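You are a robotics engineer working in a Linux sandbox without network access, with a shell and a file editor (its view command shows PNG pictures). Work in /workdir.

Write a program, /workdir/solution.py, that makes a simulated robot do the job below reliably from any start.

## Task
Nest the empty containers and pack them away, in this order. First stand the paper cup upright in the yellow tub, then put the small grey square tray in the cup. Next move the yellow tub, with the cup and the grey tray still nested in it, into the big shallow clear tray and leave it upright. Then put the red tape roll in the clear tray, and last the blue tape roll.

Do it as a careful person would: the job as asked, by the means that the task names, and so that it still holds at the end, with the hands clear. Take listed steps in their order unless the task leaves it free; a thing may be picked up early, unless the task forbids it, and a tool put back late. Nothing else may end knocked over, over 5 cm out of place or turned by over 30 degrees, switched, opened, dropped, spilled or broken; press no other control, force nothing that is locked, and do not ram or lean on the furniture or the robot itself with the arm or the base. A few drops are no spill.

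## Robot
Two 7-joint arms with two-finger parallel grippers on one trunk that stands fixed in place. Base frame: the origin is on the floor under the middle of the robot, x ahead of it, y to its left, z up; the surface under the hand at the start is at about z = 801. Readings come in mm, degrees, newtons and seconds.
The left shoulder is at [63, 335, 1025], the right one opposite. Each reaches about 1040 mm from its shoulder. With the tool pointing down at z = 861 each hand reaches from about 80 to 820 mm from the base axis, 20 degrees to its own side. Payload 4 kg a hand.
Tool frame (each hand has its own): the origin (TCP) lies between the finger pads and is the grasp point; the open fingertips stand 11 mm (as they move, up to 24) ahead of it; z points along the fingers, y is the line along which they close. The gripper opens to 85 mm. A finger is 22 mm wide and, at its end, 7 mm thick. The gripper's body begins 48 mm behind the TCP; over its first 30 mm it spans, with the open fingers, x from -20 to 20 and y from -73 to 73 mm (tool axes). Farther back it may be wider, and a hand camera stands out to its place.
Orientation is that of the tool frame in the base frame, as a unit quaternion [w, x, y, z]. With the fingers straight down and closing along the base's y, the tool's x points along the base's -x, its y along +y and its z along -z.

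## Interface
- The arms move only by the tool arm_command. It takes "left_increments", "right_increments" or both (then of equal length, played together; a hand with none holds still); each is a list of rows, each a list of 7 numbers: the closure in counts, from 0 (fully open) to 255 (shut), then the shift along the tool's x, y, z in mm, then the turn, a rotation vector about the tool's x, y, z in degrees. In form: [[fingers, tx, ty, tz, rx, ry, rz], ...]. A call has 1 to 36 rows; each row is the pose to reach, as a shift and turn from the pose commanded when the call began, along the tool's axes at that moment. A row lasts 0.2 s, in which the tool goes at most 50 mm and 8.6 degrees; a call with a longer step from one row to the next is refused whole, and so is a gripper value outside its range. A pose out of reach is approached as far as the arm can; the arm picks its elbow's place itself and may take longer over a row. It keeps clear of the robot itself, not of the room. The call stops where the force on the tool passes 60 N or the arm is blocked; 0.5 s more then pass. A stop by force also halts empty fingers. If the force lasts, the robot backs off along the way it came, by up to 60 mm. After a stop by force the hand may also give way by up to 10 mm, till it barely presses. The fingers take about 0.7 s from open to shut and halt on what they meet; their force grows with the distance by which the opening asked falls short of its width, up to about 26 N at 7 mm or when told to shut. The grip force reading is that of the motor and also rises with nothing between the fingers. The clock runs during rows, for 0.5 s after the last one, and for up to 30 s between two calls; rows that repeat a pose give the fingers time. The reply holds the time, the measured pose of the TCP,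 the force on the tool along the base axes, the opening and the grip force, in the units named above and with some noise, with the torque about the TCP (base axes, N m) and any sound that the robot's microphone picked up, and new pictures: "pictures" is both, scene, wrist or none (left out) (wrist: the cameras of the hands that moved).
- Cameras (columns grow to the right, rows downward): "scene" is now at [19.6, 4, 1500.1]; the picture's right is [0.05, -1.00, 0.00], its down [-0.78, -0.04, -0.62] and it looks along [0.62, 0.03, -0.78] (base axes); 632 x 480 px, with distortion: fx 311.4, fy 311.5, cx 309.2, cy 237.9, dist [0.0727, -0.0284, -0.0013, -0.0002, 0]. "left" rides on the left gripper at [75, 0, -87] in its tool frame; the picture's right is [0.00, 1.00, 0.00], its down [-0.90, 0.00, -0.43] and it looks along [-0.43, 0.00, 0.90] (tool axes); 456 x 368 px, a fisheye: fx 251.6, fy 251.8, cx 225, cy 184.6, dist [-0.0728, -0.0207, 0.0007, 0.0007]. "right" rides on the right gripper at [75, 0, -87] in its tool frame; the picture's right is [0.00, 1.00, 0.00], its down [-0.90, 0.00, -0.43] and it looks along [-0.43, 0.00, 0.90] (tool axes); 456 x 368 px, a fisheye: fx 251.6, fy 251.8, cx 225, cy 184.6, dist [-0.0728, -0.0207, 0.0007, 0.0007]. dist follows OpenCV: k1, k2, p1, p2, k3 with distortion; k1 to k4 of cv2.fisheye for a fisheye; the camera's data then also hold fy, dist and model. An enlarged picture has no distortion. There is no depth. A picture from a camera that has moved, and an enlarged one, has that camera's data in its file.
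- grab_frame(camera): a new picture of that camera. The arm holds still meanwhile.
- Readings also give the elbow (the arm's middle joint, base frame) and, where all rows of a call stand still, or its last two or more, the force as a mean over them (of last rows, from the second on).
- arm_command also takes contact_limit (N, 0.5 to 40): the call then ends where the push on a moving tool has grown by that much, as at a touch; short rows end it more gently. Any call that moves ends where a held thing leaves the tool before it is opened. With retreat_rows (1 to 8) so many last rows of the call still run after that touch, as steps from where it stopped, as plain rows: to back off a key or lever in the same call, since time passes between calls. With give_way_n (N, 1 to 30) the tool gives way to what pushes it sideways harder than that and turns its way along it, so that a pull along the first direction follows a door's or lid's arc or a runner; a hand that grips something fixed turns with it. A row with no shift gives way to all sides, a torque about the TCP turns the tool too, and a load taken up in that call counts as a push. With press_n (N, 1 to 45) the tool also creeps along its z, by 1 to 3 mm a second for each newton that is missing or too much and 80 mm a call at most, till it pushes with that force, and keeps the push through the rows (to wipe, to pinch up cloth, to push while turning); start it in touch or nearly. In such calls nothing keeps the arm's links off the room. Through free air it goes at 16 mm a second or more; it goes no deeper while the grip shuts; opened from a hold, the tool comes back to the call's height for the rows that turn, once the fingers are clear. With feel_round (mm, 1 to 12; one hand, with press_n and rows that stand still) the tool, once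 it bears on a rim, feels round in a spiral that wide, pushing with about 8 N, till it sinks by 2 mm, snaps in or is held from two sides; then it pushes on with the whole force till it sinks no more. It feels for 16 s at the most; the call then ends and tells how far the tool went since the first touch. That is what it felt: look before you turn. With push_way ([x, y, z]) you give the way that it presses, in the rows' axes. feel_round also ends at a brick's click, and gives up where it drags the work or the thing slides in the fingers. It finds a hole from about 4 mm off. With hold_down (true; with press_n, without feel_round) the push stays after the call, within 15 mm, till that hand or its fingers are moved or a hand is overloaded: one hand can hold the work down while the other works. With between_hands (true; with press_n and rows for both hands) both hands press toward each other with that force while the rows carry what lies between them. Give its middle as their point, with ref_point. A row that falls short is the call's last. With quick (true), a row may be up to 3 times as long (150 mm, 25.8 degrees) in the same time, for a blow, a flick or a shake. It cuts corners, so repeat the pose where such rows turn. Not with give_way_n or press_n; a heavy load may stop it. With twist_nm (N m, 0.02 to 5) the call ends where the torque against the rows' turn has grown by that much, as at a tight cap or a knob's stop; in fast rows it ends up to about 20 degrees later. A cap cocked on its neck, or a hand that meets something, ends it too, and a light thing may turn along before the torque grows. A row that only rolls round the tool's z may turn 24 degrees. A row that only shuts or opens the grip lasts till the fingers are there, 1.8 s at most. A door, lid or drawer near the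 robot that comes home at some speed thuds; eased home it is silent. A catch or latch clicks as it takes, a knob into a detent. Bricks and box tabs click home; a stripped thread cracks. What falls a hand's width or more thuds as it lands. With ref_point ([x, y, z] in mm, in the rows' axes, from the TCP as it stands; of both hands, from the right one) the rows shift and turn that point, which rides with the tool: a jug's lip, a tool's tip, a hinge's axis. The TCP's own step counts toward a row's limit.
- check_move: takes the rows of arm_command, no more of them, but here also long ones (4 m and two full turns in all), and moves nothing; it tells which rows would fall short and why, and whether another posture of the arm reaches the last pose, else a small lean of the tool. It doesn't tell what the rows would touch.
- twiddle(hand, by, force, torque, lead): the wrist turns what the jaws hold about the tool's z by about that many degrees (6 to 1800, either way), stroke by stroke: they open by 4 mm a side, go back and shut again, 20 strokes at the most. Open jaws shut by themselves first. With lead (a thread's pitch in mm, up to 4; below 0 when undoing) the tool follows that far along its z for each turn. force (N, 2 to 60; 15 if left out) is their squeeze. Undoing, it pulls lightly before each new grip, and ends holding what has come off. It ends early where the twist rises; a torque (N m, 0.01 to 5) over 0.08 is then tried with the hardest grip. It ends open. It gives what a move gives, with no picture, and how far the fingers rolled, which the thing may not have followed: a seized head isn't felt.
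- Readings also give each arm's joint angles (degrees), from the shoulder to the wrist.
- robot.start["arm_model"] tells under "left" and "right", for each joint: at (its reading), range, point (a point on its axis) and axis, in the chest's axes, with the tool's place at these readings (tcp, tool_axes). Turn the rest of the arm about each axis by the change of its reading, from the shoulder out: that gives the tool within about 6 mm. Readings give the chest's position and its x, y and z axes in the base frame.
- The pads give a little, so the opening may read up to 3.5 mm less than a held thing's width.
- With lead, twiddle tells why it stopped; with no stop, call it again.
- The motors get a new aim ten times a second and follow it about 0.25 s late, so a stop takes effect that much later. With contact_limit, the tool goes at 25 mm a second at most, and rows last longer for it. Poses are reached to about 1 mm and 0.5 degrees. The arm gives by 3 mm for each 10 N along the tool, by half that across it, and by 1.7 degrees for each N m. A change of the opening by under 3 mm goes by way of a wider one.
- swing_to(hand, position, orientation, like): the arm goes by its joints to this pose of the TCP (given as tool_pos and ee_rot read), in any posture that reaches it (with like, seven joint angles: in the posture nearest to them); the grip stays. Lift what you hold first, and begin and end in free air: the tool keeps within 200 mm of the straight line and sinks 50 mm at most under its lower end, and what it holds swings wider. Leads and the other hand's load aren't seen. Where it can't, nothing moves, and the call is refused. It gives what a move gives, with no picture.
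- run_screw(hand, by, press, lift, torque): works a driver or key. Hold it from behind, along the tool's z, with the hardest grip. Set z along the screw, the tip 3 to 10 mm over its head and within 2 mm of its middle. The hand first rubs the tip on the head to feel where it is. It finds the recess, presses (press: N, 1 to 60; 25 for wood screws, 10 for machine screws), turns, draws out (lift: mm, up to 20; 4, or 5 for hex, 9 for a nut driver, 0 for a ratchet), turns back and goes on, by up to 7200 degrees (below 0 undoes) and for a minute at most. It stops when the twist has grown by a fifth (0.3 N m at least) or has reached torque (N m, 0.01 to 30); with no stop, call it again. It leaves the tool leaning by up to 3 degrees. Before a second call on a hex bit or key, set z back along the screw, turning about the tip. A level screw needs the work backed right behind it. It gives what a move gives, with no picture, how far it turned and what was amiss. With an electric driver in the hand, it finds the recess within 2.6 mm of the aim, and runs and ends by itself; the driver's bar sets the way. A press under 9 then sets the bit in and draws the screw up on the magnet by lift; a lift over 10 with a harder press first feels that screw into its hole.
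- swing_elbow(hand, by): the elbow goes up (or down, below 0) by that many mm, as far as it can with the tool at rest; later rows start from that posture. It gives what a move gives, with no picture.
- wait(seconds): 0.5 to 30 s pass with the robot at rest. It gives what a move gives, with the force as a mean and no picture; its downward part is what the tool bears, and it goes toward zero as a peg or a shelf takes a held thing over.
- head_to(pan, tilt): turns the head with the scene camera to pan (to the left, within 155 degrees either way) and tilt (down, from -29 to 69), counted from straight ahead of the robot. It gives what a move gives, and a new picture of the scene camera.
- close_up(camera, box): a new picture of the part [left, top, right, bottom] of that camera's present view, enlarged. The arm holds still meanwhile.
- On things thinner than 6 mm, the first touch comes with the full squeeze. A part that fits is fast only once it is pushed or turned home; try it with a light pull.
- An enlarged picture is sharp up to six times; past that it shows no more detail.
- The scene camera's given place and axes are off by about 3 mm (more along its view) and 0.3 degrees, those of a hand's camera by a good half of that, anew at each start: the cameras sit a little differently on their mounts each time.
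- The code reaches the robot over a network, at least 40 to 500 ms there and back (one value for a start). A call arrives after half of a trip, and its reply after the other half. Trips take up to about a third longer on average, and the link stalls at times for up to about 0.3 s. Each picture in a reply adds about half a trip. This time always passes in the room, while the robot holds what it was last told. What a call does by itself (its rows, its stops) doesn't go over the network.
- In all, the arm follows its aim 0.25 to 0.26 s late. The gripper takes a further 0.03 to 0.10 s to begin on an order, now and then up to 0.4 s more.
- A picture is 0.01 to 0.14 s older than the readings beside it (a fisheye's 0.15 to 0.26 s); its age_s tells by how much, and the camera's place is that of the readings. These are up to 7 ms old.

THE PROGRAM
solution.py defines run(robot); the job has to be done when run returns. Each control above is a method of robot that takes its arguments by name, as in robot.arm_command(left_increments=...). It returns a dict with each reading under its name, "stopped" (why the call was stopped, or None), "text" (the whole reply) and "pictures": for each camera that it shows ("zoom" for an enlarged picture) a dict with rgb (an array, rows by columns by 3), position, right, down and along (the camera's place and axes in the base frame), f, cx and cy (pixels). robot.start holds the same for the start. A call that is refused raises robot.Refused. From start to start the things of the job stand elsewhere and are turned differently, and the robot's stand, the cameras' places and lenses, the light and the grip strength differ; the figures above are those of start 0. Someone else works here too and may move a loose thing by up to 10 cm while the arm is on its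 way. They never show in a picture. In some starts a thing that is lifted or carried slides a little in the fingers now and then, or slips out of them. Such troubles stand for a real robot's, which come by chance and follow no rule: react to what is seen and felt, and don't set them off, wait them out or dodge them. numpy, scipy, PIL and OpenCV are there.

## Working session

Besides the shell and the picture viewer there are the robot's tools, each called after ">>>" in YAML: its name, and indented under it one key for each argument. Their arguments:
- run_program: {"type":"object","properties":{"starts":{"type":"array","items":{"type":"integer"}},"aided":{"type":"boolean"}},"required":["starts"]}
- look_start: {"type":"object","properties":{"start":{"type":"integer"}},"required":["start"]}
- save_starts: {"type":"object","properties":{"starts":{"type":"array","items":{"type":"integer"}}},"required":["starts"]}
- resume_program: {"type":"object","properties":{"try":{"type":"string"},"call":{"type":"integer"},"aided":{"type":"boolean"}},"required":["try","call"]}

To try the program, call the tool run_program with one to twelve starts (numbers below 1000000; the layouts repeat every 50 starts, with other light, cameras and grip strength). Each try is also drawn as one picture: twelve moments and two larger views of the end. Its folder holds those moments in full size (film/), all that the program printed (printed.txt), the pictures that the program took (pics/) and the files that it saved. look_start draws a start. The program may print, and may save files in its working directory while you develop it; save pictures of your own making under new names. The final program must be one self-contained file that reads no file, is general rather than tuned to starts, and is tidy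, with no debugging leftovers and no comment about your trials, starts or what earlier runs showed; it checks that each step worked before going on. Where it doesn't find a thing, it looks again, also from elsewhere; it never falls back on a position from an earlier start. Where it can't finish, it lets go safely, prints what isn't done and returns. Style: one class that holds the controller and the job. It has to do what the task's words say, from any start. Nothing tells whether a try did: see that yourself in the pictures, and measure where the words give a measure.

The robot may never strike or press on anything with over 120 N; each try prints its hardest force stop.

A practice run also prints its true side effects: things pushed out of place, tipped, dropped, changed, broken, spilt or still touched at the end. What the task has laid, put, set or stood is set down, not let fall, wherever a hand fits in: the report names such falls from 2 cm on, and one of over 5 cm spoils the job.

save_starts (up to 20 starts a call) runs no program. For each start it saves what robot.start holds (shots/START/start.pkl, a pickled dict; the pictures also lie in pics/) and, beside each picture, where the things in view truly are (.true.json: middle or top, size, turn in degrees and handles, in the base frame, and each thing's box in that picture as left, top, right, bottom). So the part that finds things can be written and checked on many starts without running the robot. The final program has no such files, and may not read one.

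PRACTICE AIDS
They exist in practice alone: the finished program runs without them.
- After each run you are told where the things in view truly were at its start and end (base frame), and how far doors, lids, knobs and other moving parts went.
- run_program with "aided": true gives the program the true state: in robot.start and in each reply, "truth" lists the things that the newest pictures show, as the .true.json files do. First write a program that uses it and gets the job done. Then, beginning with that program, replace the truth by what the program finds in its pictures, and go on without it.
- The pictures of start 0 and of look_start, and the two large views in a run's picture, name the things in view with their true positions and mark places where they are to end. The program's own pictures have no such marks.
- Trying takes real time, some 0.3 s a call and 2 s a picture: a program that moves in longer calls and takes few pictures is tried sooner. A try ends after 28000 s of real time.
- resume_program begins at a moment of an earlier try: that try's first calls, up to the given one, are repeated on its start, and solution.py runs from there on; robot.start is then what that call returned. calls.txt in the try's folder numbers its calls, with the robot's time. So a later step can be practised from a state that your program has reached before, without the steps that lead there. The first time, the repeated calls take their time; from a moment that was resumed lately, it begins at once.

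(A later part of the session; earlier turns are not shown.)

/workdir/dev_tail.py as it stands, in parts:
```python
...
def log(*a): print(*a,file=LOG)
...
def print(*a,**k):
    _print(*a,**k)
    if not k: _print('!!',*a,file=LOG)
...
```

```bash
cd /workdir; python3 - <<'E'
import glob,re,collections
c=collections.Counter(); n=0; lifts=collections.Counter()
for f in sorted(glob.glob('runs/0*/log.txt')):
    L=open(f).read().split('\n'); n+=1
    for i,l in enumerate(L):
        if 'slipped' in l and not any('INJECT' in x for x in L[i-3:i]): c[l.split('the ')[1]]+=1
print(n,c)
E
grep -A200 INJECT runs/016_start150/log.txt | grep -E "see#.* (cup)|!!|PLAN|load" | head -12 | sed -E 's/ +/ /g' | cut -c1-170; echo; grep -A220 -m1 INJECT runs/016_start156/log.txt | grep -E "see#.* (cup)|!!|PLAN|load|stopped|cl2.5" | sed -E 's/ +/ /g' | cut -c1-200;  grep "see#.*grey" runs/016_start159/log.txt | tail -4
```

```text
49 Counter({'blue tape roll slipped out of ': 10, 'yellow tub slipped out of ': 3, 'red tape roll slipped out of ': 3, 'paper cup slipped out of ': 1, 'grey tray slipped out of ': 1})
!! Looking again: the paper cup slipped out of the fingers.
 see#48 head cup q0.88 ok [465.8 51.8 908.4] ERR [ 3.8 0.8 -4.6] yaw 0.0 tilt 1/0
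 see#55 left cup q0.75 ok [463.4 51.2 913.5] ERR [1.4 0.2 0.5] yaw 0.0 tilt 2/0
PLAN#55 cup->tub left cost 27 lean 17 pick [467. 93.9 971.6] place [452. 165.1 919. ] 5.3s
 see#58 left cup q0.75 ok [463.1 51.4 913.6] ERR [1.1 0.4 0.6] yaw 0.0 tilt 1/0
!! Looking again: the paper cup is not where it was.
 see#64 head cup q0.87 ok [465.9 51.9 908.3] ERR [ 3.9 0.9 -4.7] yaw 0.0 tilt 1/0
 see#71 left cup q0.75 ok [463.5 51.4 913.4] ERR [1.5 0.4 0.4] yaw 0.0 tilt 2/0
PLAN#71 cup->tub left cost 27 lean 17 pick [466.6 93.7 971.7] place [451.7 165. 919. ] 7.3s
 see#74 left cup q0.75 ok [462.2 51.3 913.2] ERR [0.2 0.3 0.2] yaw 0.0 tilt 0/0
!! Looking again: the paper cup is not where it was.
 see#80 head cup q0.87 ok [465.8 51.9 908.4] ERR [ 3.8 0.9 -4.6] yaw 0.0 tilt 1/0

!! Looking again: the paper cup slipped out of the fingers.
 see#33 head cup q0.83 ok [545.3 -57.6 912.8] ERR [ 0.3 1.4 -0.2] yaw 0.0 tilt 1/0
 see#40 right cup q0.75 ok [544.8 -58.4 913.1] ERR [-0.2 0.6 0.1] yaw 0.0 tilt 1/0
PLAN#40 cup->tub right cost 27 lean 17 pick [ 545.8 -101.6 970.9] place [550.9 -18.7 919. ] 3.8s
 see#43 right cup q0.75 ok [544.8 -58.2 912.9] ERR [-0.2 0.8 -0.1] yaw 0.0 tilt 1/0
!! Looking again: the paper cup is not where it was.
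 see#48 head cup q0.85 ok [544.9 -57.5 913.2] ERR [-0.1 1.5 0.2] yaw 0.0 tilt 1/0
 see#55 right cup q0.75 ok [545.3 -58.5 913.5] ERR [0.3 0.5 0.5] yaw 0.0 tilt 0/0
PLAN#55 cup->tub right cost 27 lean 17 pick [ 541.2 -101.6 971.1] place [550.9 -18.7 919. ] 4.1s
 see#58 right cup q0.75 ok [545. -58.3 912.9] ERR [ 0. 0.7 -0.1] yaw 0.0 tilt 1/0
!! Looking again: the paper cup is not where it was.
 see#63 head cup q0.83 ok [545. -57.5 913.1] ERR [0. 1.5 0.1] yaw 0.0 tilt 1/0
 see#70 right cup q0.75 ok [544.9 -58.2 913.1] ERR [-0.1 0.8 0.1] yaw 0.0 tilt 1/0
PLAN#70 cup->tub left cost 27 lean 17 pick [549.2 -16.4 971.7] place [553.3 67. 919. ] 5.2s
 see#76 left cup q0.75 ok [543.9 -59.6 912.4] ERR [-1.1 -0.6 -0.6] yaw 0.0 tilt 2/0
 see#80 left cup q0.72 ok [541.4 -61.3 910.9] ERR [-3.6 -2.3 -2.1] yaw 0.0 tilt 4/0
!! Looking again: the paper cup is not where it was.
 see#86 head cup q0.83 ok [545.3 -57.6 912.8] ERR [ 0.3 1.4 -0.2] yaw 0.0 tilt 1/0
 see#93 right cup q0.75 ok [545.3 -57.5 913.6] ERR [0.3 1.5 0.6] yaw 0.0 tilt 1/0
PLAN#93 cup->tub left cost 27 lean 17 pick [554.8 -17. 972.5] place [553.2 67. 919. ] 3.7s
 see#99 left cup q0.75 ok [544.8 -58.5 913. ] ERR [-0.2 0.5 0. ] yaw 0.0 tilt 1/0
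 see#104 left cup q0.73 ok [541.1 -60.2 911.2] ERR [-3.9 -1.2 -1.8] yaw 0.0 tilt 4/0
 load#111 cup q0.87 before [540.9 -59.9 943.8] ERR [-4.1 1.1 -4.2] yaw 0.0 tilt 4/4 after [536.5 -59.9 944.6] ERR [-8.5 1.1 -3.4] yaw 0.0 tilt 10/4
 load#114 cup q0.85 before [546.4 22.6 933.9] ERR [-10.6 -1.4 -3.1] yaw 0.0 tilt 6/6 after [547.5 21.6 935.2] ERR [-9.5 -2.4 -1.8] yaw 0.0 tilt 6/6
PLAN#114 cup->tub left cost 14 lean 20 pick [552.7 67. 990.9] place [550.4 65.2 919.4] 0.0s
 #116 arm_com left n32 cl2.5 [551. 65.4 962.4] w4.9 F[-1.0, -0.3, -0.1] q[ 36 25 8 94 0 42 -22] stray 12 room 411 t239.1 stopped in row 12 (left hand): the force on the tool changed by as much as was 
 load#119 cup q0.83 before [549.1 22.6 940.5] ERR [-11.9 -2.4 -3.5] yaw 0.0 tilt 0/13 after [550.4 21.6 939.3] ERR [-10.6 -3.4 -4.7] yaw 0.0 tilt 2/13
PLAN#119 cup->tub left cost 8 lean 18 pick [550.2 64.6 999. ] place [552.8 60.9 921.4] 0.0s
 #121 arm_com left n35 cl2.5 [553.3 61. 965. ] w4.9 F[-0.6, 0.2, 1.0] q[ 37 26 8 91 0 46 -23] stray 12 room 414 t248.3 stopped in row 14 (left hand): the force on the tool changed by as much as was as
 load#124 cup q0.86 before [551.7 18.1 940.5] ERR [-10.3 -2.9 -3.5] yaw 0.0 tilt 0/12 after [552.2 17.1 939.2] ERR [-9.8 -3.9 -4.8] yaw 0.0 tilt 1/12
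PLAN#124 cup->tub left cost 24 lean 17 pick [ 552.5 60.3 1000.8] place [521.7 77.8 923.5] 0.0s
 load#127 cup q0.84 before [519.7 36.6 940.6] ERR [-10.3 -3.4 -5.4] yaw 0.0 tilt 0/12 after [520.2 35.8 941.1] ERR [-9.8 -4.2 -4.9] yaw 0.0 tilt 1/12
PLAN#127 cup->tub left cost 5 lean 17 pick [ 521.4 78.5 1003.1] place [521.4 77.9 923.5] 0.0s
 #129 arm_com left n36 cl2.5 [520.5 77.6 974.5] w4.9 F[1.0, -0.4, 0.7] q[ 38 22 8 95 2 47 -24] stray 9 room 416 t260.7 stopped in row 12 (left hand): the force on the tool changed by as much as was as
 load#132 cup q0.87 before [520. 35.7 940.6] ERR [-10. -4.3 -4.4] yaw 0.0 tilt 0/12 after [520.3 35. 939.3] ERR [-9.7 -5. -5.7] yaw 0.0 tilt 1/12
PLAN#132 cup->tub left cost 5 lean 16 pick [ 521.9 77.6 1003. ] place [521.5 78.1 925.2] 0.0s
 #134 arm_com left n35 cl2.5 [521.7 77.6 974.6] w4.9 F[0.5, -0.7, 0.5] q[ 38 23 8 94 3 48 -24] stray 11 room 418 t269.2 stopped in row 12 (left hand): the force on the tool changed by as much as was a
 load#137 cup q0.88 before [519.5 36.8 941.1] ERR [-9.5 -5.2 -5.9] yaw 0.0 tilt 0/12 after [520.2 35.8 940. ] ERR [-8.8 -6.2 -7. ] yaw 0.0 tilt 1/12
PLAN#137 cup->tub left cost 6 lean 15 pick [ 521.2 78.7 1005.3] place [521.9 78.1 927. ] 0.0s
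 #139 arm_com left n35 cl2.5 [522.2 77.8 975.2] w4.9 F[-0.2, -0.5, 1.0] q[ 38 23 8 93 4 50 -25] stray 9 room 419 t277.7 stopped in row 12 (left hand): the force on the tool changed by as much as was a
!! Looking again: the paper cup did not come to stand.
PLAN#139 cup->None left cost 50 lean 15 pick [522.2 77.8 975.2] place [703.5 141.1 923. ] 0.1s
 load#143 cup q0.92 before [695.4 100.1 897.1] ERR [-8.6 -4.9 -6.9] yaw 0.0 tilt 0/12 after [695.5 99.1 896.4] ERR [-8.5 -5.9 -7.6] yaw 0.0 tilt 1/12
PLAN#143 cup->None left cost 3 lean 15 pick [702.8 141.4 963. ] place [703.7 140.9 924.4] 0.1s
 #145 arm_com left n22 cl2.5 [702.9 141.4 922.2] w4.9 F[0.7, 0.0, 1.1] q[19 44 4 65 -2 56 1] stray 6 room 331 t289.4 stopped in row 16 (left hand): the force on the tool changed by as much as was aske
 see#154 head cup q0.90 ok [710.9 112.1 857. ] ERR [-1.1 -1.9 -1. ] yaw 0.0 tilt 0/0
PLAN#157 cup->tub left cost 27 lean 17 pick [678.8 83.6 915. ] place [510.7 0.3 919. ] 4.5s
 see#161 left cup q0.94 ok [712.5 114.3 857. ] ERR [ 0.5 0.3 -1. ] yaw 0.0 tilt 0/0
 see#165 left cup q0.97 ok [712. 114.5 857. ] ERR [-0. 0.5 -1. ] yaw 0.0 tilt 0/0
 load#172 cup q0.92 before [711.5 114.2 888.4] ERR [-0.5 1.2 -1.6] yaw 0.0 tilt 0/1 after [712.5 113.6 889.1] ERR [ 0.5 0.6 -0.9] yaw 0.0 tilt 0/1
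 load#175 cup q0.89 before [548.8 19.5 934.8] ERR [-0.2 -0.5 -0.2] yaw 0.0 tilt 1/1 after [547.3 20.4 935.7] ERR [-1.7 0.4 0.7] yaw 0.0 tilt 2/1
PLAN#175 cup->tub left cost 7 lean 18 pick [509.9 0.4 992. ] place [512.2 3.3 916.8] 0.0s
 #177 arm_com left n34 cl2.5 [513. 3.1 918.6] w6.0 F[0.1, -0.2, 0.5] q[33 29 -6 96 8 37 15] stray 19 room 413 t350.6 stopped in row 26 (left hand): the force on the tool changed by as much as was aske
 see#186 head cup q0.99 ok [553. 20. 861.] ERR [-1. 0. -1.] yaw 0.0 tilt 0/0
PLAN#189 grey->cup left cost 131 lean 12 pick [504.5 280.5 832.8] place [566.3 27.2 905.5] 0.1s
 load#203 grey q0.87 before [506. 257.3 840.6] ERR [-2. 1.3 -0.4] yaw -0.5 tilt 0/0 after [506. 257.3 840.6] ERR [-2. 1.3 -0.4] yaw -0.5 tilt 0/0
 load#207 grey q0.87 before [553.6 20.5 956.5] ERR [ 0.6 2.5 -0.5] yaw 0.1 tilt 15/15 after [553.6 20.5 956.5] ERR [ 0.6 2.5 -0.5] yaw 0.1 tilt 15/15
 see#207 left cup q1.00 ok [554.1 20. 861. ] ERR [ 0.1 -0. -1. ] yaw 0.0 tilt 0/0
PLAN#207 grey->cup left cost 49 lean 12 pick [566.7 27.6 985.9] place [567.3 27. 906.4] 0.1s
 #209 arm_com left n35 cl2.5 [567.6 26.6 896. ] w6.2 F[-0.1, -0.1, 0.0] q[ 24 36 -11 90 13 38 37] stray 37 room 372 t410.5 stopped in row 32 (left hand): the force on the tool changed by as much as wa
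 see#220 head cup q0.99 ok [553. 17.5 861. ] ERR [-2. -0.5 -1. ] yaw 0.0 tilt 0/0
PLAN#222 tub->None left cost 117 lean 29 pick [484.9 -36.1 861.3] place [801.4 129.8 861.3] 2.3s
 see#226 left cup q0.96 ok [555. 18.6 861. ] ERR [ 0. 0.6 -1. ] yaw 0.0 tilt 0/0
 see#230 left cup q0.94 ok [555.1 18.5 861. ] ERR [ 0.1 0.5 -1. ] yaw 0.0 tilt 0/0
  see#407 right grey q0.96 ok [549.2 -53.1 809. ] ERR [-0.8 -0.1  0. ] yaw -0.1 tilt 0/180
  see#419 head grey q0.79 ok [549.3 -53.2 809. ] ERR [-0.7 -0.2  0. ] yaw -1.6 tilt 0/180
  see#423 right grey q0.98 ok [549.8 -53.  809. ] ERR [-0.2  0.   0. ] yaw -0.1 tilt 0/180
  see#427 right grey q0.94 ok [549.4 -53.  809. ] ERR [-0.6 -0.   0. ] yaw -0.2 tilt 0/180
```

```bash
cd /workdir && cat build.sh && cat src/a_head.py
```

```text
#!/bin/sh
cd /workdir; cat src/*.py > clean.py
if [ "$1" = dev ]; then (cat clean.py; printf 'FAULT_TABLE='; cat tmp/faults.json dev_tail.py) > solution.py; else cp clean.py solution.py; fi
python3 -m py_compile solution.py && wc -l solution.py
"""Nest the cup and the grey tray in the tub, then pack the tub and two tape rolls in the clear tray.

Lengths are in mm and angles in degrees. A pose is a 4 x 4 matrix in the base frame; a thing's
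origin is the middle of its underside, with x along its longer side. Every thing is carried by a
pinch on its wall, and found by laying its outline on the edges in a picture.
"""
from collections import namedtuple
from contextlib import contextmanager, suppress

import cv2
import numpy as np
from numpy.linalg import inv, norm
from scipy.interpolate import interp1d
from scipy.ndimage import gaussian_filter1d
from scipy.spatial.transform import Rotation, Slerp

STEPS = {"cup": "tub", "grey": "cup", "tub": "tray", "red": "tray", "blue": "tray"}
# What to move, and into what (None is the bench), when a thing has no clear way to its place.
REMEDIES = {"cup": ("tub", None), "grey": ("tub", None), "tub": ("cup", "tub"),
            "red": ("tub", "tray"), "blue": ("red", "tray")}
PATIENCE = 12  # troubles after which the job is given up
LABELS = {"tray": "clear tray", "tub": "yellow tub", "cup": "paper cup",
          "red": "red tape roll", "blue": "blue tape roll", "grey": "grey tray"}

# Every thing is a tube with rounded corners: half length, half width, corner radius, height,
# wall thickness, how much narrower it is at the foot, and the height of its floor.
Shape = namedtuple("Shape", "a b corner height wall taper floor")
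SHAPES = {
    "tray": Shape(190, 135, 29, 62, 10, 12, 4),
    "tub": Shape(65, 50, 10, 55, 3, 0.5, 4),
    "cup": Shape(45, 45, 45, 112, 3.3, 14.7, 8),
    "red": Shape(45, 45, 45, 48, 14, 0, 0),
    "blue": Shape(56, 56, 56, 25, 18, 0, 0),
    "grey": Shape(24, 24, 2, 16, 5.5, 0.5, 3),
}
# Radius and height of the ring where a thing's colour ends: at the cup's sleeve, at a roll's core.
MARKS = {"cup": (41.5, 89), "red": (33, 48), "blue": (42, 25)}
WEDGED = 56  # height over the cup's foot at which the grey tray's underside comes to rest

# How a wall is pinched: depth of the fingertips under the rim, the opening on the way in, while
# holding and on the way out, and the leans of the hand from the thing's axis that hold well.
Pinch = namedtuple("Pinch", "bite opening holding release leans")
PINCHES = {
    "cup": Pinch(24, 36, 5, 20, (0, 15, 30, 45)),
    "grey": Pinch(10, 25, 6, 10, (0, 12, 30, 45)),
    "tub": Pinch(21, 18, 3, 16, (15, 22, 29, 36, 43, 50, 58)),
    "red": Pinch(23, 42, 18, 31, (0, 15, 30, 40, 47, 54)),
    "blue": Pinch(18, 45, 20, 32, (0, 15, 30, 40, 47, 54)),
}
Move = namedtuple("Move", "cost hand grip pick place")
Sighting = namedtuple("Sighting", "score pose visible")
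SURE, GOOD, LIKELY = 0.8, 0.72, 0.55  # scores of a sighting

TABLE = 801.0
# Boxes round the bench's fixtures: x from, x to, y from, y to and height, measured from where
# the bench's front edge meets the metal strip along its right side.
FIXTURES = [
    (50, 152, -145, -45, 1200),     # post
    (0, 200, -210, 4, 70),          # foot of the post
    (190, 1100, -240, -45, 55),     # rail
    (250, 455, 925, 1140, 165),     # near riser block
    (150, 600, 1000, 1500, 700),    # chair back on it
    (620, 905, 590, 980, 200),      # far riser block
    (640, 950, 620, 1200, 800),     # wooden frame on it
]
FREE_TOP = np.array([920.0, 1080.0])

SHOULDERS = {"left": np.array([60.0, 330, 1025]), "right": np.array([60.0, -330, 1025])}
UPPER_ARM, FOREARM, HAND = 421.0, 314.0, 309.5
# Places of elbow and wrist, the normal of the arm's plane, and the hand's angles in and out of that plane.
Posture = namedtuple("Posture", "elbow wrist left bend skew")
# Where the hands wait outside the head's view of the bench, and the joint angles for it.
PARKS = {"left": ([330, 450, 1190], [-24, -2, 0, 80, 0, 100, 24]),
         "right": ([240, -300, 1200], [9, -16, 0, 90, 0, 105, -9])}
# Spots on the bench over which a hand looks for what the head does not see.
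LOOKOUTS = np.array([(520, 20), (850, 20), (760, 300), (520, 300), (520, -250), (880, -200)])
UP = np.array([0.0, 0, 1])
FORBIDDEN = 1000.0  # cost of what cannot be done
RELAY = 100.0       # cost of first moving a thing to another spot on the bench

# Edges of an open finger's pad in tool axes: start, end and the way to the darker side.
PAD_EDGES = np.array([
    [(11, 43.8, -20), (11, 43.8, 4), (0, -1, 0)],
    [(11, 49.4, -20), (11, 49.4, -4), (0, 1, 0)],
    [(-11, 42.6, -20), (-11, 42.6, 4), (1, 0, 0)],
    [(-7, 42.6, 11), (7, 42.6, 11), (0, 0, -1)],
])


class Packer:
    """The controller and the job. A step that goes amiss raises RuntimeError and is tried anew."""

    def __init__(self, robot):
        self.robot = robot
        self.readings = robot.start
        self.mounts = {}               # place of each hand's camera in tool axes
        self.head_error = np.zeros(3)  # how far the head's sightings lie from those of the hands
        self.corner = None             # origin of FIXTURES and FREE_TOP
        self.poses = {}                # where the things are
        self.scores = {}               # how well they were last seen there
        self.cup_end = None            # the way from the tub's middle to where the cup is to stand
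        self.handled = set()           # things that a hand has been at, which may thus have fallen over
        self.dropped = set()           # things that slipped out and have not been set down since
        self.hand = None               # the hand at work, if one is away from its park
        self.opening = 85              # the opening asked of it
        self.load = {}                 # poses in its tool axes of what it holds, the pinched thing first
        self.troubles = 0

    # ------------------------------------------------------------------ geometry

    @staticmethod
    def frame(x=0.0, y=0.0, z=0.0, yaw=0.0, pitch=0.0, roll=0.0):
        """A pose, or an array of poses if the arguments are arrays."""
        x, y, z, yaw, pitch, roll = np.broadcast_arrays(x, y, z, yaw, pitch, roll)
        angles = np.stack([yaw, pitch, roll], -1).reshape(-1, 3)
        pose = np.zeros(x.shape + (4, 4))
        turn = Rotation.from_euler("ZYX", angles, degrees=True).as_matrix()
        pose[..., :3, :3] = turn.reshape(x.shape + (3, 3))
        pose[..., :, 3] = np.stack([x, y, z, np.ones(x.shape)], -1)
        return pose

    @staticmethod
    def combinations(*values):
        return [grid.ravel() for grid in np.meshgrid(*values)]

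    @staticmethod
    def apply(pose, points):
        """Points given in a pose's axes (or in those of many poses), in the base frame."""
        return points @ np.swapaxes(pose[..., :3, :3], -1, -2) + pose[..., None, :3, 3]

    @staticmethod
    def unit(vectors):
        return vectors / (norm(vectors, axis=-1, keepdims=True) + 1e-9)

    @staticmethod
    def difference(pose, others):
        """How far other poses lie from a pose, seen from above, and by what angle they are turned."""
        cosine = ((pose * others)[..., :3, :3].sum((-1, -2)) - 1) / 2
        return norm((others - pose)[..., :2, 3], axis=-1), np.degrees(np.arccos(np.clip(cosine, -1, 1)))

    @staticmethod
    def rings(shape, count=48):
        """Points round a shape's rim and round its foot."""
        angle = (np.arange(count) + 0.5) * 2 * np.pi / count
        out = np.stack([np.cos(angle), np.sin(angle)], 1)
        core = np.sign(out) * (shape.a - shape.corner, shape.b - shape.corner)
        rim = np.c_[core + shape.corner * out, np.full(count, shape.height)]
        foot = np.c_[core + (shape.corner - shape.taper) * out, np.zeros(count)]
        return np.vstack([rim, foot])

    @staticmethod
    def beyond_side(shape, local):
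        """How far points in a shape's own axes lie outside its rim, seen from above (negative inside)."""
        u = np.abs(local[..., 0]) - (shape.a - shape.corner)
        v = np.abs(local[..., 1]) - (shape.b - shape.corner)
        return np.hypot(np.maximum(u, 0), np.maximum(v, 0)) + np.minimum(np.maximum(u, v), 0) - shape.corner

    def distance(self, shape, pose, points):
        """Signed distance of points from a shape; the room under an overhanging rim counts as solid."""
        local = (points - pose[:3, 3]) @ pose[:3, :3]
        side, z = self.beyond_side(shape, local), local[..., 2]
        inward = -side - shape.wall - shape.taper * np.clip(1 - z / shape.height, 0, 1)
        across = np.maximum(side, np.minimum(inward, z - shape.floor))
        above = np.maximum(z - shape.height, -z)
        return np.hypot(np.maximum(across, 0), np.maximum(above, 0)) + np.minimum(np.maximum(across, above), 0)

    def over(self, container, pose):
        """Whether a pose lies within the rim of an upright container, seen from above."""
        return (container in self.poses and self.upright(self.poses[container])
                and self.beyond_side(SHAPES[container], (inv(self.poses[container]) @ pose)[:3, 3]) < -10)

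    @staticmethod
    def upright(pose):
        return pose[2, 2] > 0.95

    def stands(self, pose):
        """Whether a pose is upright and down on the bench or a floor, rather than up on a rim."""
        return self.upright(pose) and pose[2, 3] < TABLE + 22

    def nested_in(self, container):
        """The things that are in a container as the job wants it, and those that are in them."""
        inner = [name for name in self.poses if STEPS.get(name) == container and self.over(container, self.poses[name])]
        return inner + [innermost for name in inner for innermost in self.nested_in(name)]

    # ------------------------------------------------------------------ the robot's body

    def tool(self, hand):
        """The measured pose of a hand."""
        pose = self.frame(*self.readings[hand + "_tool_pos"])
        pose[:3, :3] = Rotation.from_quat(np.roll(self.readings[hand + "_ee_rot"], -1)).as_matrix()
        return pose

    def width(self, hand):
        return self.readings[hand + "_gripper_width"]

    @staticmethod
    def hand_balls(opening):
        """Balls (x, y, z, radius in tool axes) that fill the gripper and the wrist at an opening."""
        y = opening / 2
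        tip = np.sqrt(57 ** 2 - (y - 5.5) ** 2) - 32.5
        quarter = np.vstack([
            np.linspace((7.5, y + 3.5, tip - 3.5, 3.7), (7.5, y + 3.5, tip - 34, 3.7), 4),
            np.linspace((7, y + 26.5, tip - 49, 7), (7, 57.5 + y / 5, -64.5, 7), 4),
            np.linspace((7, y + 8, tip - 44, 6.5), (14, 13, -76, 9), 4),
            [(5, 42, -82, 14), (12, 4, -83, 12)]])
        half = np.vstack([
            quarter, quarter * (-1, 1, 1, 1),
            np.linspace((0, y + 6.5, tip - 13, 7.5), (0, y + 6.5, tip - 35, 7.5), 3),
            [(60, 27, -152, 22), (-45, 8, -96, 17), (-45, 8, -109, 17)]])
        middle = [(0, 0, -122, 41), (0, 0, -165, 42), (0, 0, -210, 42), (0, 0, -260, 47),
                  (81, 0, -99, 22), (52, 0, -115, 20)]
        return np.vstack([half, half * (1, -1, 1, 1), middle])

    def posture(self, hand, tools):
        """How an arm stands for tool poses, with its elbow as high as it goes."""
        fingers = tools[..., :3, 2]
        wrist = tools[..., :3, 3] - HAND * fingers
        span = norm(wrist - SHOULDERS[hand], axis=-1, keepdims=True)
        out = (wrist - SHOULDERS[hand]) / span
        left = self.unit(np.cross(UP, out))
        along = (UPPER_ARM ** 2 - FOREARM ** 2 + span ** 2) / (2 * span)
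        rise = np.sqrt(np.maximum(UPPER_ARM ** 2 - along ** 2, 0))
        elbow = SHOULDERS[hand] + along * out + rise * np.cross(out, left)
        bend = np.arctan2((np.cross(wrist - elbow, fingers) * left).sum(-1), ((wrist - elbow) * fingers).sum(-1))
        return Posture(elbow, wrist, left, np.degrees(bend), np.degrees(np.arcsin((fingers * left).sum(-1))))

    def body(self, hand, tools, opening, load):
        """Centres and radii of balls that fill an arm and what it carries, for tool poses.

        A hand that points aside may swing the elbow the other way, the farther the straighter the
        wrist is, so both places are filled.
        """
        carried = []
        for name, pose in load.items():
            rings = self.rings(SHAPES[name], 12)
            points = np.vstack([rings, (rings + np.roll(rings, 1, axis=0))[::3] / 2])
            carried.append(np.c_[self.apply(pose, points), np.ones(len(points))])
        balls = np.vstack([self.hand_balls(opening), *carried])
        elbow, wrist, left, bend, skew = self.posture(hand, tools)
        swung = elbow - left * np.clip(skew * np.interp(bend, (-15, 10), (14, 5.5)), -260, 260)[..., None]
        arm = np.stack([wrist, (wrist + elbow) / 2, elbow, (wrist + swung) / 2, swung,
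                        0.8 * swung + 0.2 * SHOULDERS[hand], 0.6 * swung + 0.4 * SHOULDERS[hand]], -2)
        return np.concatenate([self.apply(tools, balls[:, :3]), arm], -2), np.r_[balls[:, 3], np.full(7, 58.0)]
```

```bash
cd /workdir && cat src/b_vision.py
```

```text
    # ------------------------------------------------------------------ vision

    @staticmethod
    def project(picture, points):
        """Pixel coordinates of base frame points; far off the picture for those out of view."""
        axes = np.array([picture["right"], picture["down"], picture["along"]])
        x, y, z = np.moveaxis((points - picture["position"]) @ axes.T, -1, 0)
        k = picture.get("dist", np.zeros(5))
        radius = np.hypot(x, y) + 1e-9
        angle = np.arctan2(radius, z)
        if picture.get("model") == "fisheye":
            gain = angle * np.polyval([*k[::-1], 1], angle ** 2) / radius
            x, y = x * gain, y * gain
        else:
            x, y = x / np.maximum(z, 1), y / np.maximum(z, 1)
            r2 = x * x + y * y
            gain = np.polyval([k[4], k[1], k[0], 1], r2)
            x, y = (x * gain + 2 * k[2] * x * y + k[3] * (r2 + 2 * x * x),
                    y * gain + 2 * k[3] * x * y + k[2] * (r2 + 2 * y * y))
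        pixels = np.stack([picture["cx"] + picture["f"] * x,
                           picture["cy"] + picture.get("fy", picture["f"]) * y], -1)
        return np.where(angle[..., None] < np.radians(60), pixels, -1e4)

    def colours(self, picture, points):
        """The colours that a picture shows at a 2D array of points, and which of them are in view."""
        pixels = self.project(picture, points).astype(np.float32)
        image = picture["rgb"].astype(np.float32)
        in_view = ((pixels > 1) & (pixels < np.array(image.shape[1::-1]) - 2)).all(-1)
        return cv2.remap(image, pixels, None, cv2.INTER_LINEAR, borderMode=cv2.BORDER_REPLICATE), in_view

    @staticmethod
    def likeness(name, rgb):
        """A measure of colour that is higher on the named thing than round it, and the scale for it."""
        red, green, blue = np.moveaxis(rgb, -1, 0)
        level = np.maximum(np.maximum(red, green), blue) + 20
        if name == "tub":
            return np.maximum(np.minimum(red, 2.5 * green - red) - blue - 0.15 * level, 0), level
        if name == "red":
            return np.maximum(red - green - np.abs(green - blue) - 0.05 * level, 0), level
        if name == "blue":
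            return np.maximum(blue - red - 0.12 * level, 0), level
        if name == "grey":
            return np.maximum(blue - np.maximum(np.ptp(rgb, axis=-1) - 0.2 * level, 0), 0), level
        light = np.minimum(red, blue) if name == "cup" else blue
        return light, light + 20

    def silhouette(self, shape, pose, eye, count):
        """Points along a shape's silhouette as seen from eye, and the direction along it at each."""
        corners = self.apply(pose, self.rings(shape))
        rays = self.unit(corners - eye)
        ahead = self.unit(rays.mean(0))
        side = self.unit(np.cross(ahead, rays[0]))
        flat = rays @ np.array([side, np.cross(ahead, side)]).T / np.maximum(rays @ ahead, 0.02)[:, None]
        hull = cv2.convexHull(flat.astype(np.float32), returnPoints=False)[:, 0]
        hull = np.append(hull, hull[0])
        length = np.append(0, np.cumsum(norm(np.diff(rays[hull], axis=0), axis=1)))
        at = np.interp((np.arange(count) + 0.5) / count, length / length[-1], np.arange(len(hull)))
        edge = at.astype(int)
        along = corners[hull[edge + 1]] - corners[hull[edge]]
        return corners[hull[edge]] + (at - edge)[:, None] * along, along

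    def mark(self, name, pose, eye, count):
        """Points along the part of a thing's ring that faces eye, and the direction along it at each."""
        (radius, height), axis = MARKS[name], pose[:3, 2]
        out = (pose @ self.frame(yaw=np.arange(count) * 360 / count))[:, :3, 0]
        points = pose[:3, 3] + radius * out + height * axis
        if name != "cup" and axis @ (eye - points[0]) < 0:  # a roll shows its other face
            points, axis = points - height * axis, -axis
        facing = (self.unit(eye - points) * (out if name == "cup" else axis)).sum(1) > 0.3
        return points[facing], np.cross(out[facing], axis if name == "cup" else -axis)

    def outline(self, name, pose, eye, count):
        """Points where a thing's colour ends as seen from eye, and the outward direction at each."""
        if name == "pads":
            start, end, darker = np.concatenate([PAD_EDGES, PAD_EDGES * (1, -1, 1)]).transpose(1, 0, 2)
            points = self.apply(pose, np.linspace(start, end, count // len(start)))
            outward = self.unit(np.cross((end - start) @ pose[:3, :3].T, points - eye))
            outward *= np.sign((outward * (darker @ pose[:3, :3].T)).sum(-1, keepdims=True))
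            return points.reshape(-1, 3), outward.reshape(-1, 3)
        lines = [self.silhouette(SHAPES[name], pose, eye, count)]
        if name in MARKS:
            lines.append(self.mark(name, pose, eye, count // 2))
        points, along = map(np.concatenate, zip(*lines))
        return points, self.unit(np.cross(along, points - eye))

    def top_view(self, picture, low, high, step):
        """The picture laid out on the table's plane (rows along x, columns along y), and its valid part."""
        x, y = np.mgrid[low[0]:high[0]:step, low[1]:high[1]:step]
        rgb, in_view = self.colours(picture, np.stack([x, y, np.full(x.shape, TABLE)], -1))
        return rgb, cv2.erode(in_view.astype(np.uint8), np.ones((5, 5))) > 0

    def search(self, name, picture, low, high, rests):
        """Poses that a thing may have, the likeliest first: resting poses, shifted over a part of the table."""
        step = 4.0 if name == "tray" else 2.5
        eye = picture["position"]
        origin = np.array(low) - 250.0
        rgb, valid = self.top_view(picture, origin, np.array(high) + 350.0, step)
        image, level = (cv2.GaussianBlur(part, (0, 0), 1.0) for part in self.likeness(name, rgb))
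        slope_x, slope_y = np.gradient(-image) / level
        strength = np.minimum(np.hypot(slope_x, slope_y) / 0.06, 1) * valid
        way = np.arctan2(slope_y, slope_x)
        edges = np.array([cv2.dilate(strength * np.maximum(np.cos(way - k * np.pi / 12), 0) ** 6, None)
                          for k in range(24)])
        shifts = np.arange(-120, 120, 2 * step)
        found = []
        for middle in np.mgrid[low[0]:high[0]:240, low[1]:high[1]:240].reshape(2, -1).T + 120:
            for rest in self.frame(*middle) @ rests:
                points, outward = self.outline(name, rest, eye, 40)
                scale = ((eye[2] - TABLE) / np.maximum(eye[2] - points[:, 2], 20))[:, None, None]
                cells = (eye[:2] + scale * (points[:, None, :2] + shifts[:, None] - eye[:2]) - origin) / step
                cells = np.clip(np.rint(cells).astype(int), 0, np.array(image.shape) - 1)
                bins = np.rint(np.arctan2(outward[:, 1], outward[:, 0]) * 12 / np.pi).astype(int) % 24
                rows = (bins[:, None] * image.shape[0] + cells[..., 0]) * image.shape[1]
                score = edges.take(rows[:, :, None] + cells[:, None, :, 1]).mean(0)
                score *= np.outer(middle[0] + shifts < high[0], middle[1] + shifts < high[1])
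                i, j = np.unravel_index(score.argmax(), score.shape)
                found.append((score[i, j], self.frame(shifts[i], shifts[j]) @ rest))
        return [pose for _, pose in sorted(found, key=lambda entry: -entry[0])]

    def hidden(self, name, eye, points):
        """Which points of a thing's outline the arms or the other things hide from eye."""
        covered = np.zeros(len(points), bool)
        if name == "pads":
            return covered
        rays, lengths = self.unit(eye - points)[:, None], norm(eye - points, axis=1)[:, None]
        for hand in SHOULDERS:
            centres, radii = self.body(hand, self.tool(hand), self.width(hand), {})
            along = ((centres - points[:, None]) * rays).sum(-1)
            miss = norm(points[:, None] + along[..., None] * rays - centres, axis=-1)
            covered |= ((miss < radii + 4) & (along > 0) & (along < lengths - radii - 20)).any(1)
        sight = points[:, None] + np.minimum(np.arange(5, 200, 3), lengths)[..., None] * rays
        for shape, pose in self.things([name]):
            covered |= (self.distance(shape, pose, sight) < 1.5).any(1)
        return covered

    def edges(self, name, pose, picture, span):
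        """Points of a thing's outline and, for each: the outward direction, how far out the nearest
        fitting edge in the picture lies, the weight of that edge, and whether the point can be seen.
        """
        eye = picture["position"]
        points, outward = self.outline(name, pose, eye, 90)
        blur = max(np.median(norm(points - eye, axis=1)) / picture["f"], span / 10, 0.5)
        offsets = np.arange(-span - 3 * blur, span + 3 * blur, blur / 2)
        rgb, in_view = self.colours(picture, points[:, None] + offsets[:, None] * outward[:, None])
        value, level = self.likeness(name, rgb)
        fall = -6 * gaussian_filter1d(value, 2, axis=1, order=1, mode="nearest")
        before, here, after = fall[:, :-2], fall[:, 1:-1], fall[:, 2:]
        contrast = here / level[:, 1:-1]
        merit = np.tanh(contrast / 0.25) * np.exp(-(offsets[1:-1] / span) ** 2) * (here > before) * (here >= after)
        pick = np.arange(len(points)), merit.argmax(1)
        before, here, after = before[pick], here[pick], after[pick]
        part = np.clip((after - before) / np.maximum(4 * here - 2 * before - 2 * after, 1e-6), -1, 1)
        seen = in_view.all(1) & ~self.hidden(name, eye, points)
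        weight = np.clip(contrast[pick] / 0.08 - 0.5, 0, 1) * seen * (merit[pick] > 0)
        return points, outward, offsets[1:-1][pick[1]] + part * blur / 2, weight, seen

    def fit(self, name, pose, picture, leeway, pivot=None, span=10.0, riders=()):
        """Move a pose until the outlines of the thing and of its riders lie on the picture's edges.

        leeway holds how far it may shift along and turn about the axes of pivot. The score is the
        share of the visible outline that lies on an edge, and less if little is visible.
        """
        pivot = self.frame(*pose[:3, 3]) if pivot is None else pivot
        leeway = np.r_[leeway[:3], np.radians(leeway[3:])]
        start, moved = inv(pivot) @ pose, np.zeros(6)
        parts = {name: np.eye(4), **{rider: inv(self.poses[name]) @ self.poses[rider] for rider in riders}}
        slack = norm(pose[:3, 3] - picture["position"]) / picture["f"] + {"tray": 3.0, "pads": 0.5}.get(name, 1.5)
        for reach in np.geomspace(span, 2 * slack, 5):
            found = [self.edges(part, pose @ place, picture, reach) for part, place in parts.items()]
            points, outward, offset, weight, seen = map(np.concatenate, zip(*found))
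            effect = np.c_[outward @ pivot[:3, :3], np.cross(points - pivot[:3, 3], outward) @ pivot[:3, :3]] * leeway
            change = np.zeros(6)
            for tolerance in np.geomspace(reach, reach / 2.5, 5):
                trust = weight * np.exp(-((offset - effect @ change) / tolerance) ** 2) / (4 * slack ** 2)
                change = np.linalg.solve(effect.T * trust @ effect + np.eye(6), effect.T * trust @ offset - moved)
            moved += change
            motion = self.frame(*(moved * leeway)[:3])
            motion[:3, :3] = Rotation.from_rotvec((moved * leeway)[3:]).as_matrix()
            pose = pivot @ motion @ start
        agree = weight * np.exp(-((offset - effect @ change) / slack) ** 4)
        return Sighting(agree.sum() / max(seen.sum(), len(seen) / 3), pose, seen.mean())
```

```bash
cd /workdir && cat src/b_when.py
```

```text
    # ------------------------------------------------------------------ finding the things

    def calibrate(self):
        """Find where each hand's camera sits, from the open finger pads in its first picture."""
        for hand in SHOULDERS:
            picture = self.robot.start["pictures"][hand]
            score, pads, _ = self.fit("pads", self.tool(hand), picture, (5, 5, 5, 0, 0, 0), span=6)
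            self.mounts[hand] = self.apply(inv(pads if score > SURE else self.tool(hand)), picture["position"])

    def hand_picture(self):
        """A picture from the working hand, once it is at rest."""
        self.note(self.robot.wait(seconds=0.5))
        picture = self.robot.grab_frame(camera=self.hand)["pictures"][self.hand]
        return dict(picture, position=self.apply(self.tool(self.hand), self.mounts[self.hand])[0])

    def head_picture(self, pan=0):
        picture = self.robot.head_to(pan=pan, tilt=50)["pictures"]["scene"]
        return dict(picture, position=picture["position"] - self.head_error)

    def head_close_up(self, box):
        picture = self.robot.close_up(camera="scene", box=box)["pictures"]["zoom"]
        return dict(picture, position=picture["position"] - self.head_error)

    def find_bench(self, picture):
        """Find the dark bench's front edge, by its lower lip, and the bright strip along its right side."""
        eye = picture["position"]
        view = self.top_view(picture, (110, -300), (520, 500), 2.0)[0].mean(2)
        lip = 110 + 2 * gaussian_filter1d(np.log(np.median(view, axis=1) + 8), 3, order=1).argmin()
        front = eye[0] + (lip - eye[0]) * (1 + 60 / (eye[2] - TABLE))
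        view = self.top_view(picture, (front + 200, -700), (front + 1000, -100), 2.0)[0].mean(2)
        darkest = np.log(np.percentile(view, 12, axis=0) + 8)  # only the strip is bright all along
        bright = np.clip(darkest - np.median(darkest[-100:]), 0, 0.35)
        self.corner = np.array([front, -700 + 2 * gaussian_filter1d(bright, 15, order=1).argmin()])

    def rests(self, name, fallen):
        """Poses in which a thing stands, or in which it leans, lies or is caught on a rim after a fall."""
        if fallen:
            sides = (0, 90) if name == "tub" else 0
            yaw, tilt, side, height = self.combinations(np.arange(0, 360, 24), (10, 35, 60, 85), sides, (0, 40))
            return self.grounded(name, self.frame(yaw=yaw, pitch=tilt) @ self.frame(yaw=side), TABLE + height)
        turn, step = {"tray": (180, 4), "tub": (180, 10), "grey": (90, 10)}.get(name, (1, 1))
        return self.frame(z=TABLE, yaw=np.arange(0, turn, step))

    def grounded(self, name, poses, level):
        """Poses shifted up or down till the thing's lowest point lies at a level."""
        return self.frame(z=level - self.apply(poses, self.rings(SHAPES[name]))[..., 2].min(-1)) @ poses

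    def refine(self, name, pose, picture):
        """Fit a thing that rests on the bench, on the floors of the containers round it, or on a rim.

        A sighting counts for less if the thing does not stand, or is away from where it was and much hidden.
        """
        for span in (14, 6) if self.stands(pose) else (20, 14, 10, 6):
            level = TABLE + sum(SHAPES[other].floor for other in ("tray", "tub")
                                if SHAPES[other].b > SHAPES[name].b and self.over(other, pose))
            if self.stands(pose):
                pose = self.frame(*pose[:2, 3], level, np.degrees(np.arctan2(pose[1, 0], pose[0, 0])))
                leeway = (8, 8, 0, 0, 0, 15)
            else:
                pose = max(pose, self.grounded(name, pose, level), key=lambda option: option[2, 3])
                leeway = (20, 20, 15, 12, 12, 15)
            score, pose, visible = self.fit(name, pose, picture, leeway, span=span)
        shift = self.difference(self.poses[name], pose)[0] if name in self.poses else 40
        doubt = 0.4 * np.clip(shift / 20 - 1, 0, 1) * (1 - visible) + 0.1 * min(shift / 300, 1)
        if not self.stands(pose):
            end_on = abs(self.unit(picture["position"] - pose[:3, 3]) @ pose[:3, 2]) > 0.94
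            doubt += 0.25 if name == "cup" and end_on else 0.1  # the mouth alone fits any cup
        on_bench = (np.abs(pose[:2, 3] - self.corner - FREE_TOP / 2) < FREE_TOP / 2).all()
        sunk = (self.grounded(name, pose, TABLE) - pose)[2, 3] > 12
        return Sighting(score * (1 - doubt) * (on_bench and not sunk), pose, visible)

    def sightings(self, name, picture, middle, reach, thorough=True):
        """Where a thing may be, the likeliest first: where it was, or else within reach of a point."""
        found = [self.refine(name, self.poses[name], picture)] if name in self.poses else []
        for fallen in (False, True) if thorough and name in self.handled else (False,):
            if all(sighting.score < SURE for sighting in found):
                guesses = self.search(name, picture, middle - reach, middle + reach, self.rests(name, fallen))
                found += [self.refine(name, pose, picture) for pose in guesses[:16 if fallen else 6]]
        return sorted(found, key=lambda sighting: -sighting.score)

    def magnified(self, name, pose, picture):
        """Fit a thing in an enlarged part of the head's picture."""
        pixels = self.project(picture, self.apply(pose, self.rings(SHAPES[name])))
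        size = np.array(picture["rgb"].shape[1::-1])
        half = size * np.clip(0.65 * (np.ptp(pixels, axis=0) / size).max(), 0.09, 0.5)
        middle = np.clip((pixels.min(0) + pixels.max(0)) / 2, half, size - half)
        return self.refine(name, pose, self.head_close_up(np.r_[middle - half, middle + half].astype(int).tolist()))

    def locate(self, name, picture):
        """Find a thing on the bench with the head's camera; tells whether it was found."""
        checked = []
        for score, pose, _ in self.sightings(name, picture, self.corner + FREE_TOP / 2, FREE_TOP / 2):
            if score > 0.3 and len(checked) < 4 and all(self.difference(pose, seen.pose)[0] > 10 for seen in checked):
                checked.append(self.magnified(name, pose, picture))
                if checked[-1].score > SURE:
                    break
        return bool(checked) and self.accept(name, self.best(checked))

    @staticmethod
    def best(sightings):
        return max(sightings, key=lambda sighting: sighting.score)

    def accept(self, name, sighting, least=LIKELY):
        """Take over a sighting if it is good enough. The grey tray goes along with the cup that it is in."""
        if sighting.score < least:
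            return False
        if name == "cup" and self.nested_in("cup"):
            self.poses["grey"] = sighting.pose @ inv(self.poses["cup"]) @ self.poses["grey"]
        self.poses[name], self.scores[name] = sighting.pose, sighting.score
        return True

    def survey(self):
        """Find the things with the hands parked; seek from elsewhere those that the next step is unsure of."""
        missing = list(SHAPES)
        for pan in (0, 20, -20):
            if missing:
                picture = self.head_picture(pan)
                if self.corner is None:
                    self.find_bench(picture)
                missing = [name for name in missing
                           if name not in self.nested_in("cup") and not self.locate(name, picture)]
        hints = dict(self.poses)
        for name in missing:
            self.poses.pop(name, None)
        for name, container in STEPS.items():
            for needed in dict.fromkeys(("tray", container, name)):
                if needed not in self.poses or (name in self.open_steps() and self.doubtful(needed)):
                    self.seek(needed, hints.get(needed))
            if name in self.open_steps():
                break

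    def doubtful(self, name):
        return self.scores[name] < GOOD or not self.stands(self.poses[name])

    def seek(self, name, hint):
        """Look for a thing with the hands' cameras: over a pose that it may have, then all over the bench."""
        found = [Sighting(self.scores[name] - 0.2, self.poses[name], 1.0)] if name in self.poses else []
        if name == "grey" and name in self.handled:
            self.go_to_lookout(*self.poses["cup"][:2, 3] - (30, 0))
            found.append(self.peer_into_cup())
        for spot in LOOKOUTS if hint is None else [hint[:2, 3], *LOOKOUTS]:
            if all(sighting.score < GOOD for sighting in found):
                self.go_to_lookout(*spot)
                found += self.sightings(name, self.hand_picture(), spot, 240)
        if not self.accept(name, self.best(found)):
            self.poses.pop(name, None)
            raise RuntimeError(f"the {LABELS[name]} is not found")

    def go_to_lookout(self, x, y):
        """Bring the nearer hand high over a spot on the bench, or as near to that as it gets with ease."""
        hand = "left" if y > 0 else "right"
        x, y = np.clip((x, y), (450, self.corner[1] + 150), (880, 350))
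        ahead, aside = np.subtract((x, y), SHOULDERS[hand][:2])
        lean = np.interp(np.hypot(ahead, aside), (600, 880), (25, 50))
        self.travel(hand, self.frame(x, y, TABLE + 230, np.degrees(np.arctan2(aside, ahead)), -lean, 180), 85)

    def look(self, wanted=None):
        """Correct the poses of the things near the hand by its camera; tells whether the wanted one is seen."""
        picture, seen = self.hand_picture(), {None}
        if self.load:
            self.check_load(picture)
        for name in [name for name in self.poses if name not in self.load and name not in self.nested_in("cup")]:
            middle = self.poses[name][:2, 3]
            if name == wanted or norm(middle - self.tool(self.hand)[:2, 3]) < 150 + SHAPES[name].b:
                if name == "tray":  # too large to be searched for from so near
                    sighting = self.refine(name, self.poses[name], picture)
                else:
                    sighting = self.sightings(name, picture, middle, 120, thorough=name == wanted)[0]
                if self.accept(name, sighting, LIKELY if name == wanted else GOOD):
                    seen.add(name)
        return wanted in seen

    def check_load(self, picture):
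        """Measure how the held thing sits in the fingers, since it may slide down or turn in them."""
        name, tips = next(iter(self.load)), self.tool(self.hand) @ self.frame(z=14)
        if name == "grey":
            return  # too small to tell, and the cup's wall guides it
        pivot = self.frame(*tips[:3, 3], np.degrees(np.arctan2(-tips[0, 1], tips[1, 1])))
        riders = self.load.keys() & {"cup"} - {name}
        score, pose, _ = self.fit(name, self.poses[name], picture, (2, 1, 18, 4, 8, 2), pivot, 14, riders)
        if score > LIKELY:
            self.load = self.as_load(name, inv(pose) @ self.tool(self.hand))
            self.note(self.readings)

    def peer_into_cup(self):
        """A sighting of the grey tray in the cup, by the hand above it: the tray is bluer than the cup's wall."""
        picture, cup, tints = self.hand_picture(), self.poses["cup"], []
        for radius, height in ((16, WEDGED + 12), (39, 108)):
            ring = (cup @ self.frame(yaw=np.arange(0, 360, 10)) @ self.frame(radius, 0, height))[:, :3, 3]
            (rgb,), (in_view,) = self.colours(picture, ring[None])
            _, green, blue = rgb[in_view & ~self.hidden("grey", picture["position"], ring)].T + 1
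            tints.append(np.median(blue / green) if len(blue) > 8 else np.nan)
        score = np.nan_to_num(np.interp(tints[0] / tints[1], (0.99, 1.02), (0, 1)))
        return Sighting(score, cup @ self.frame(z=WEDGED), 1.0)
```

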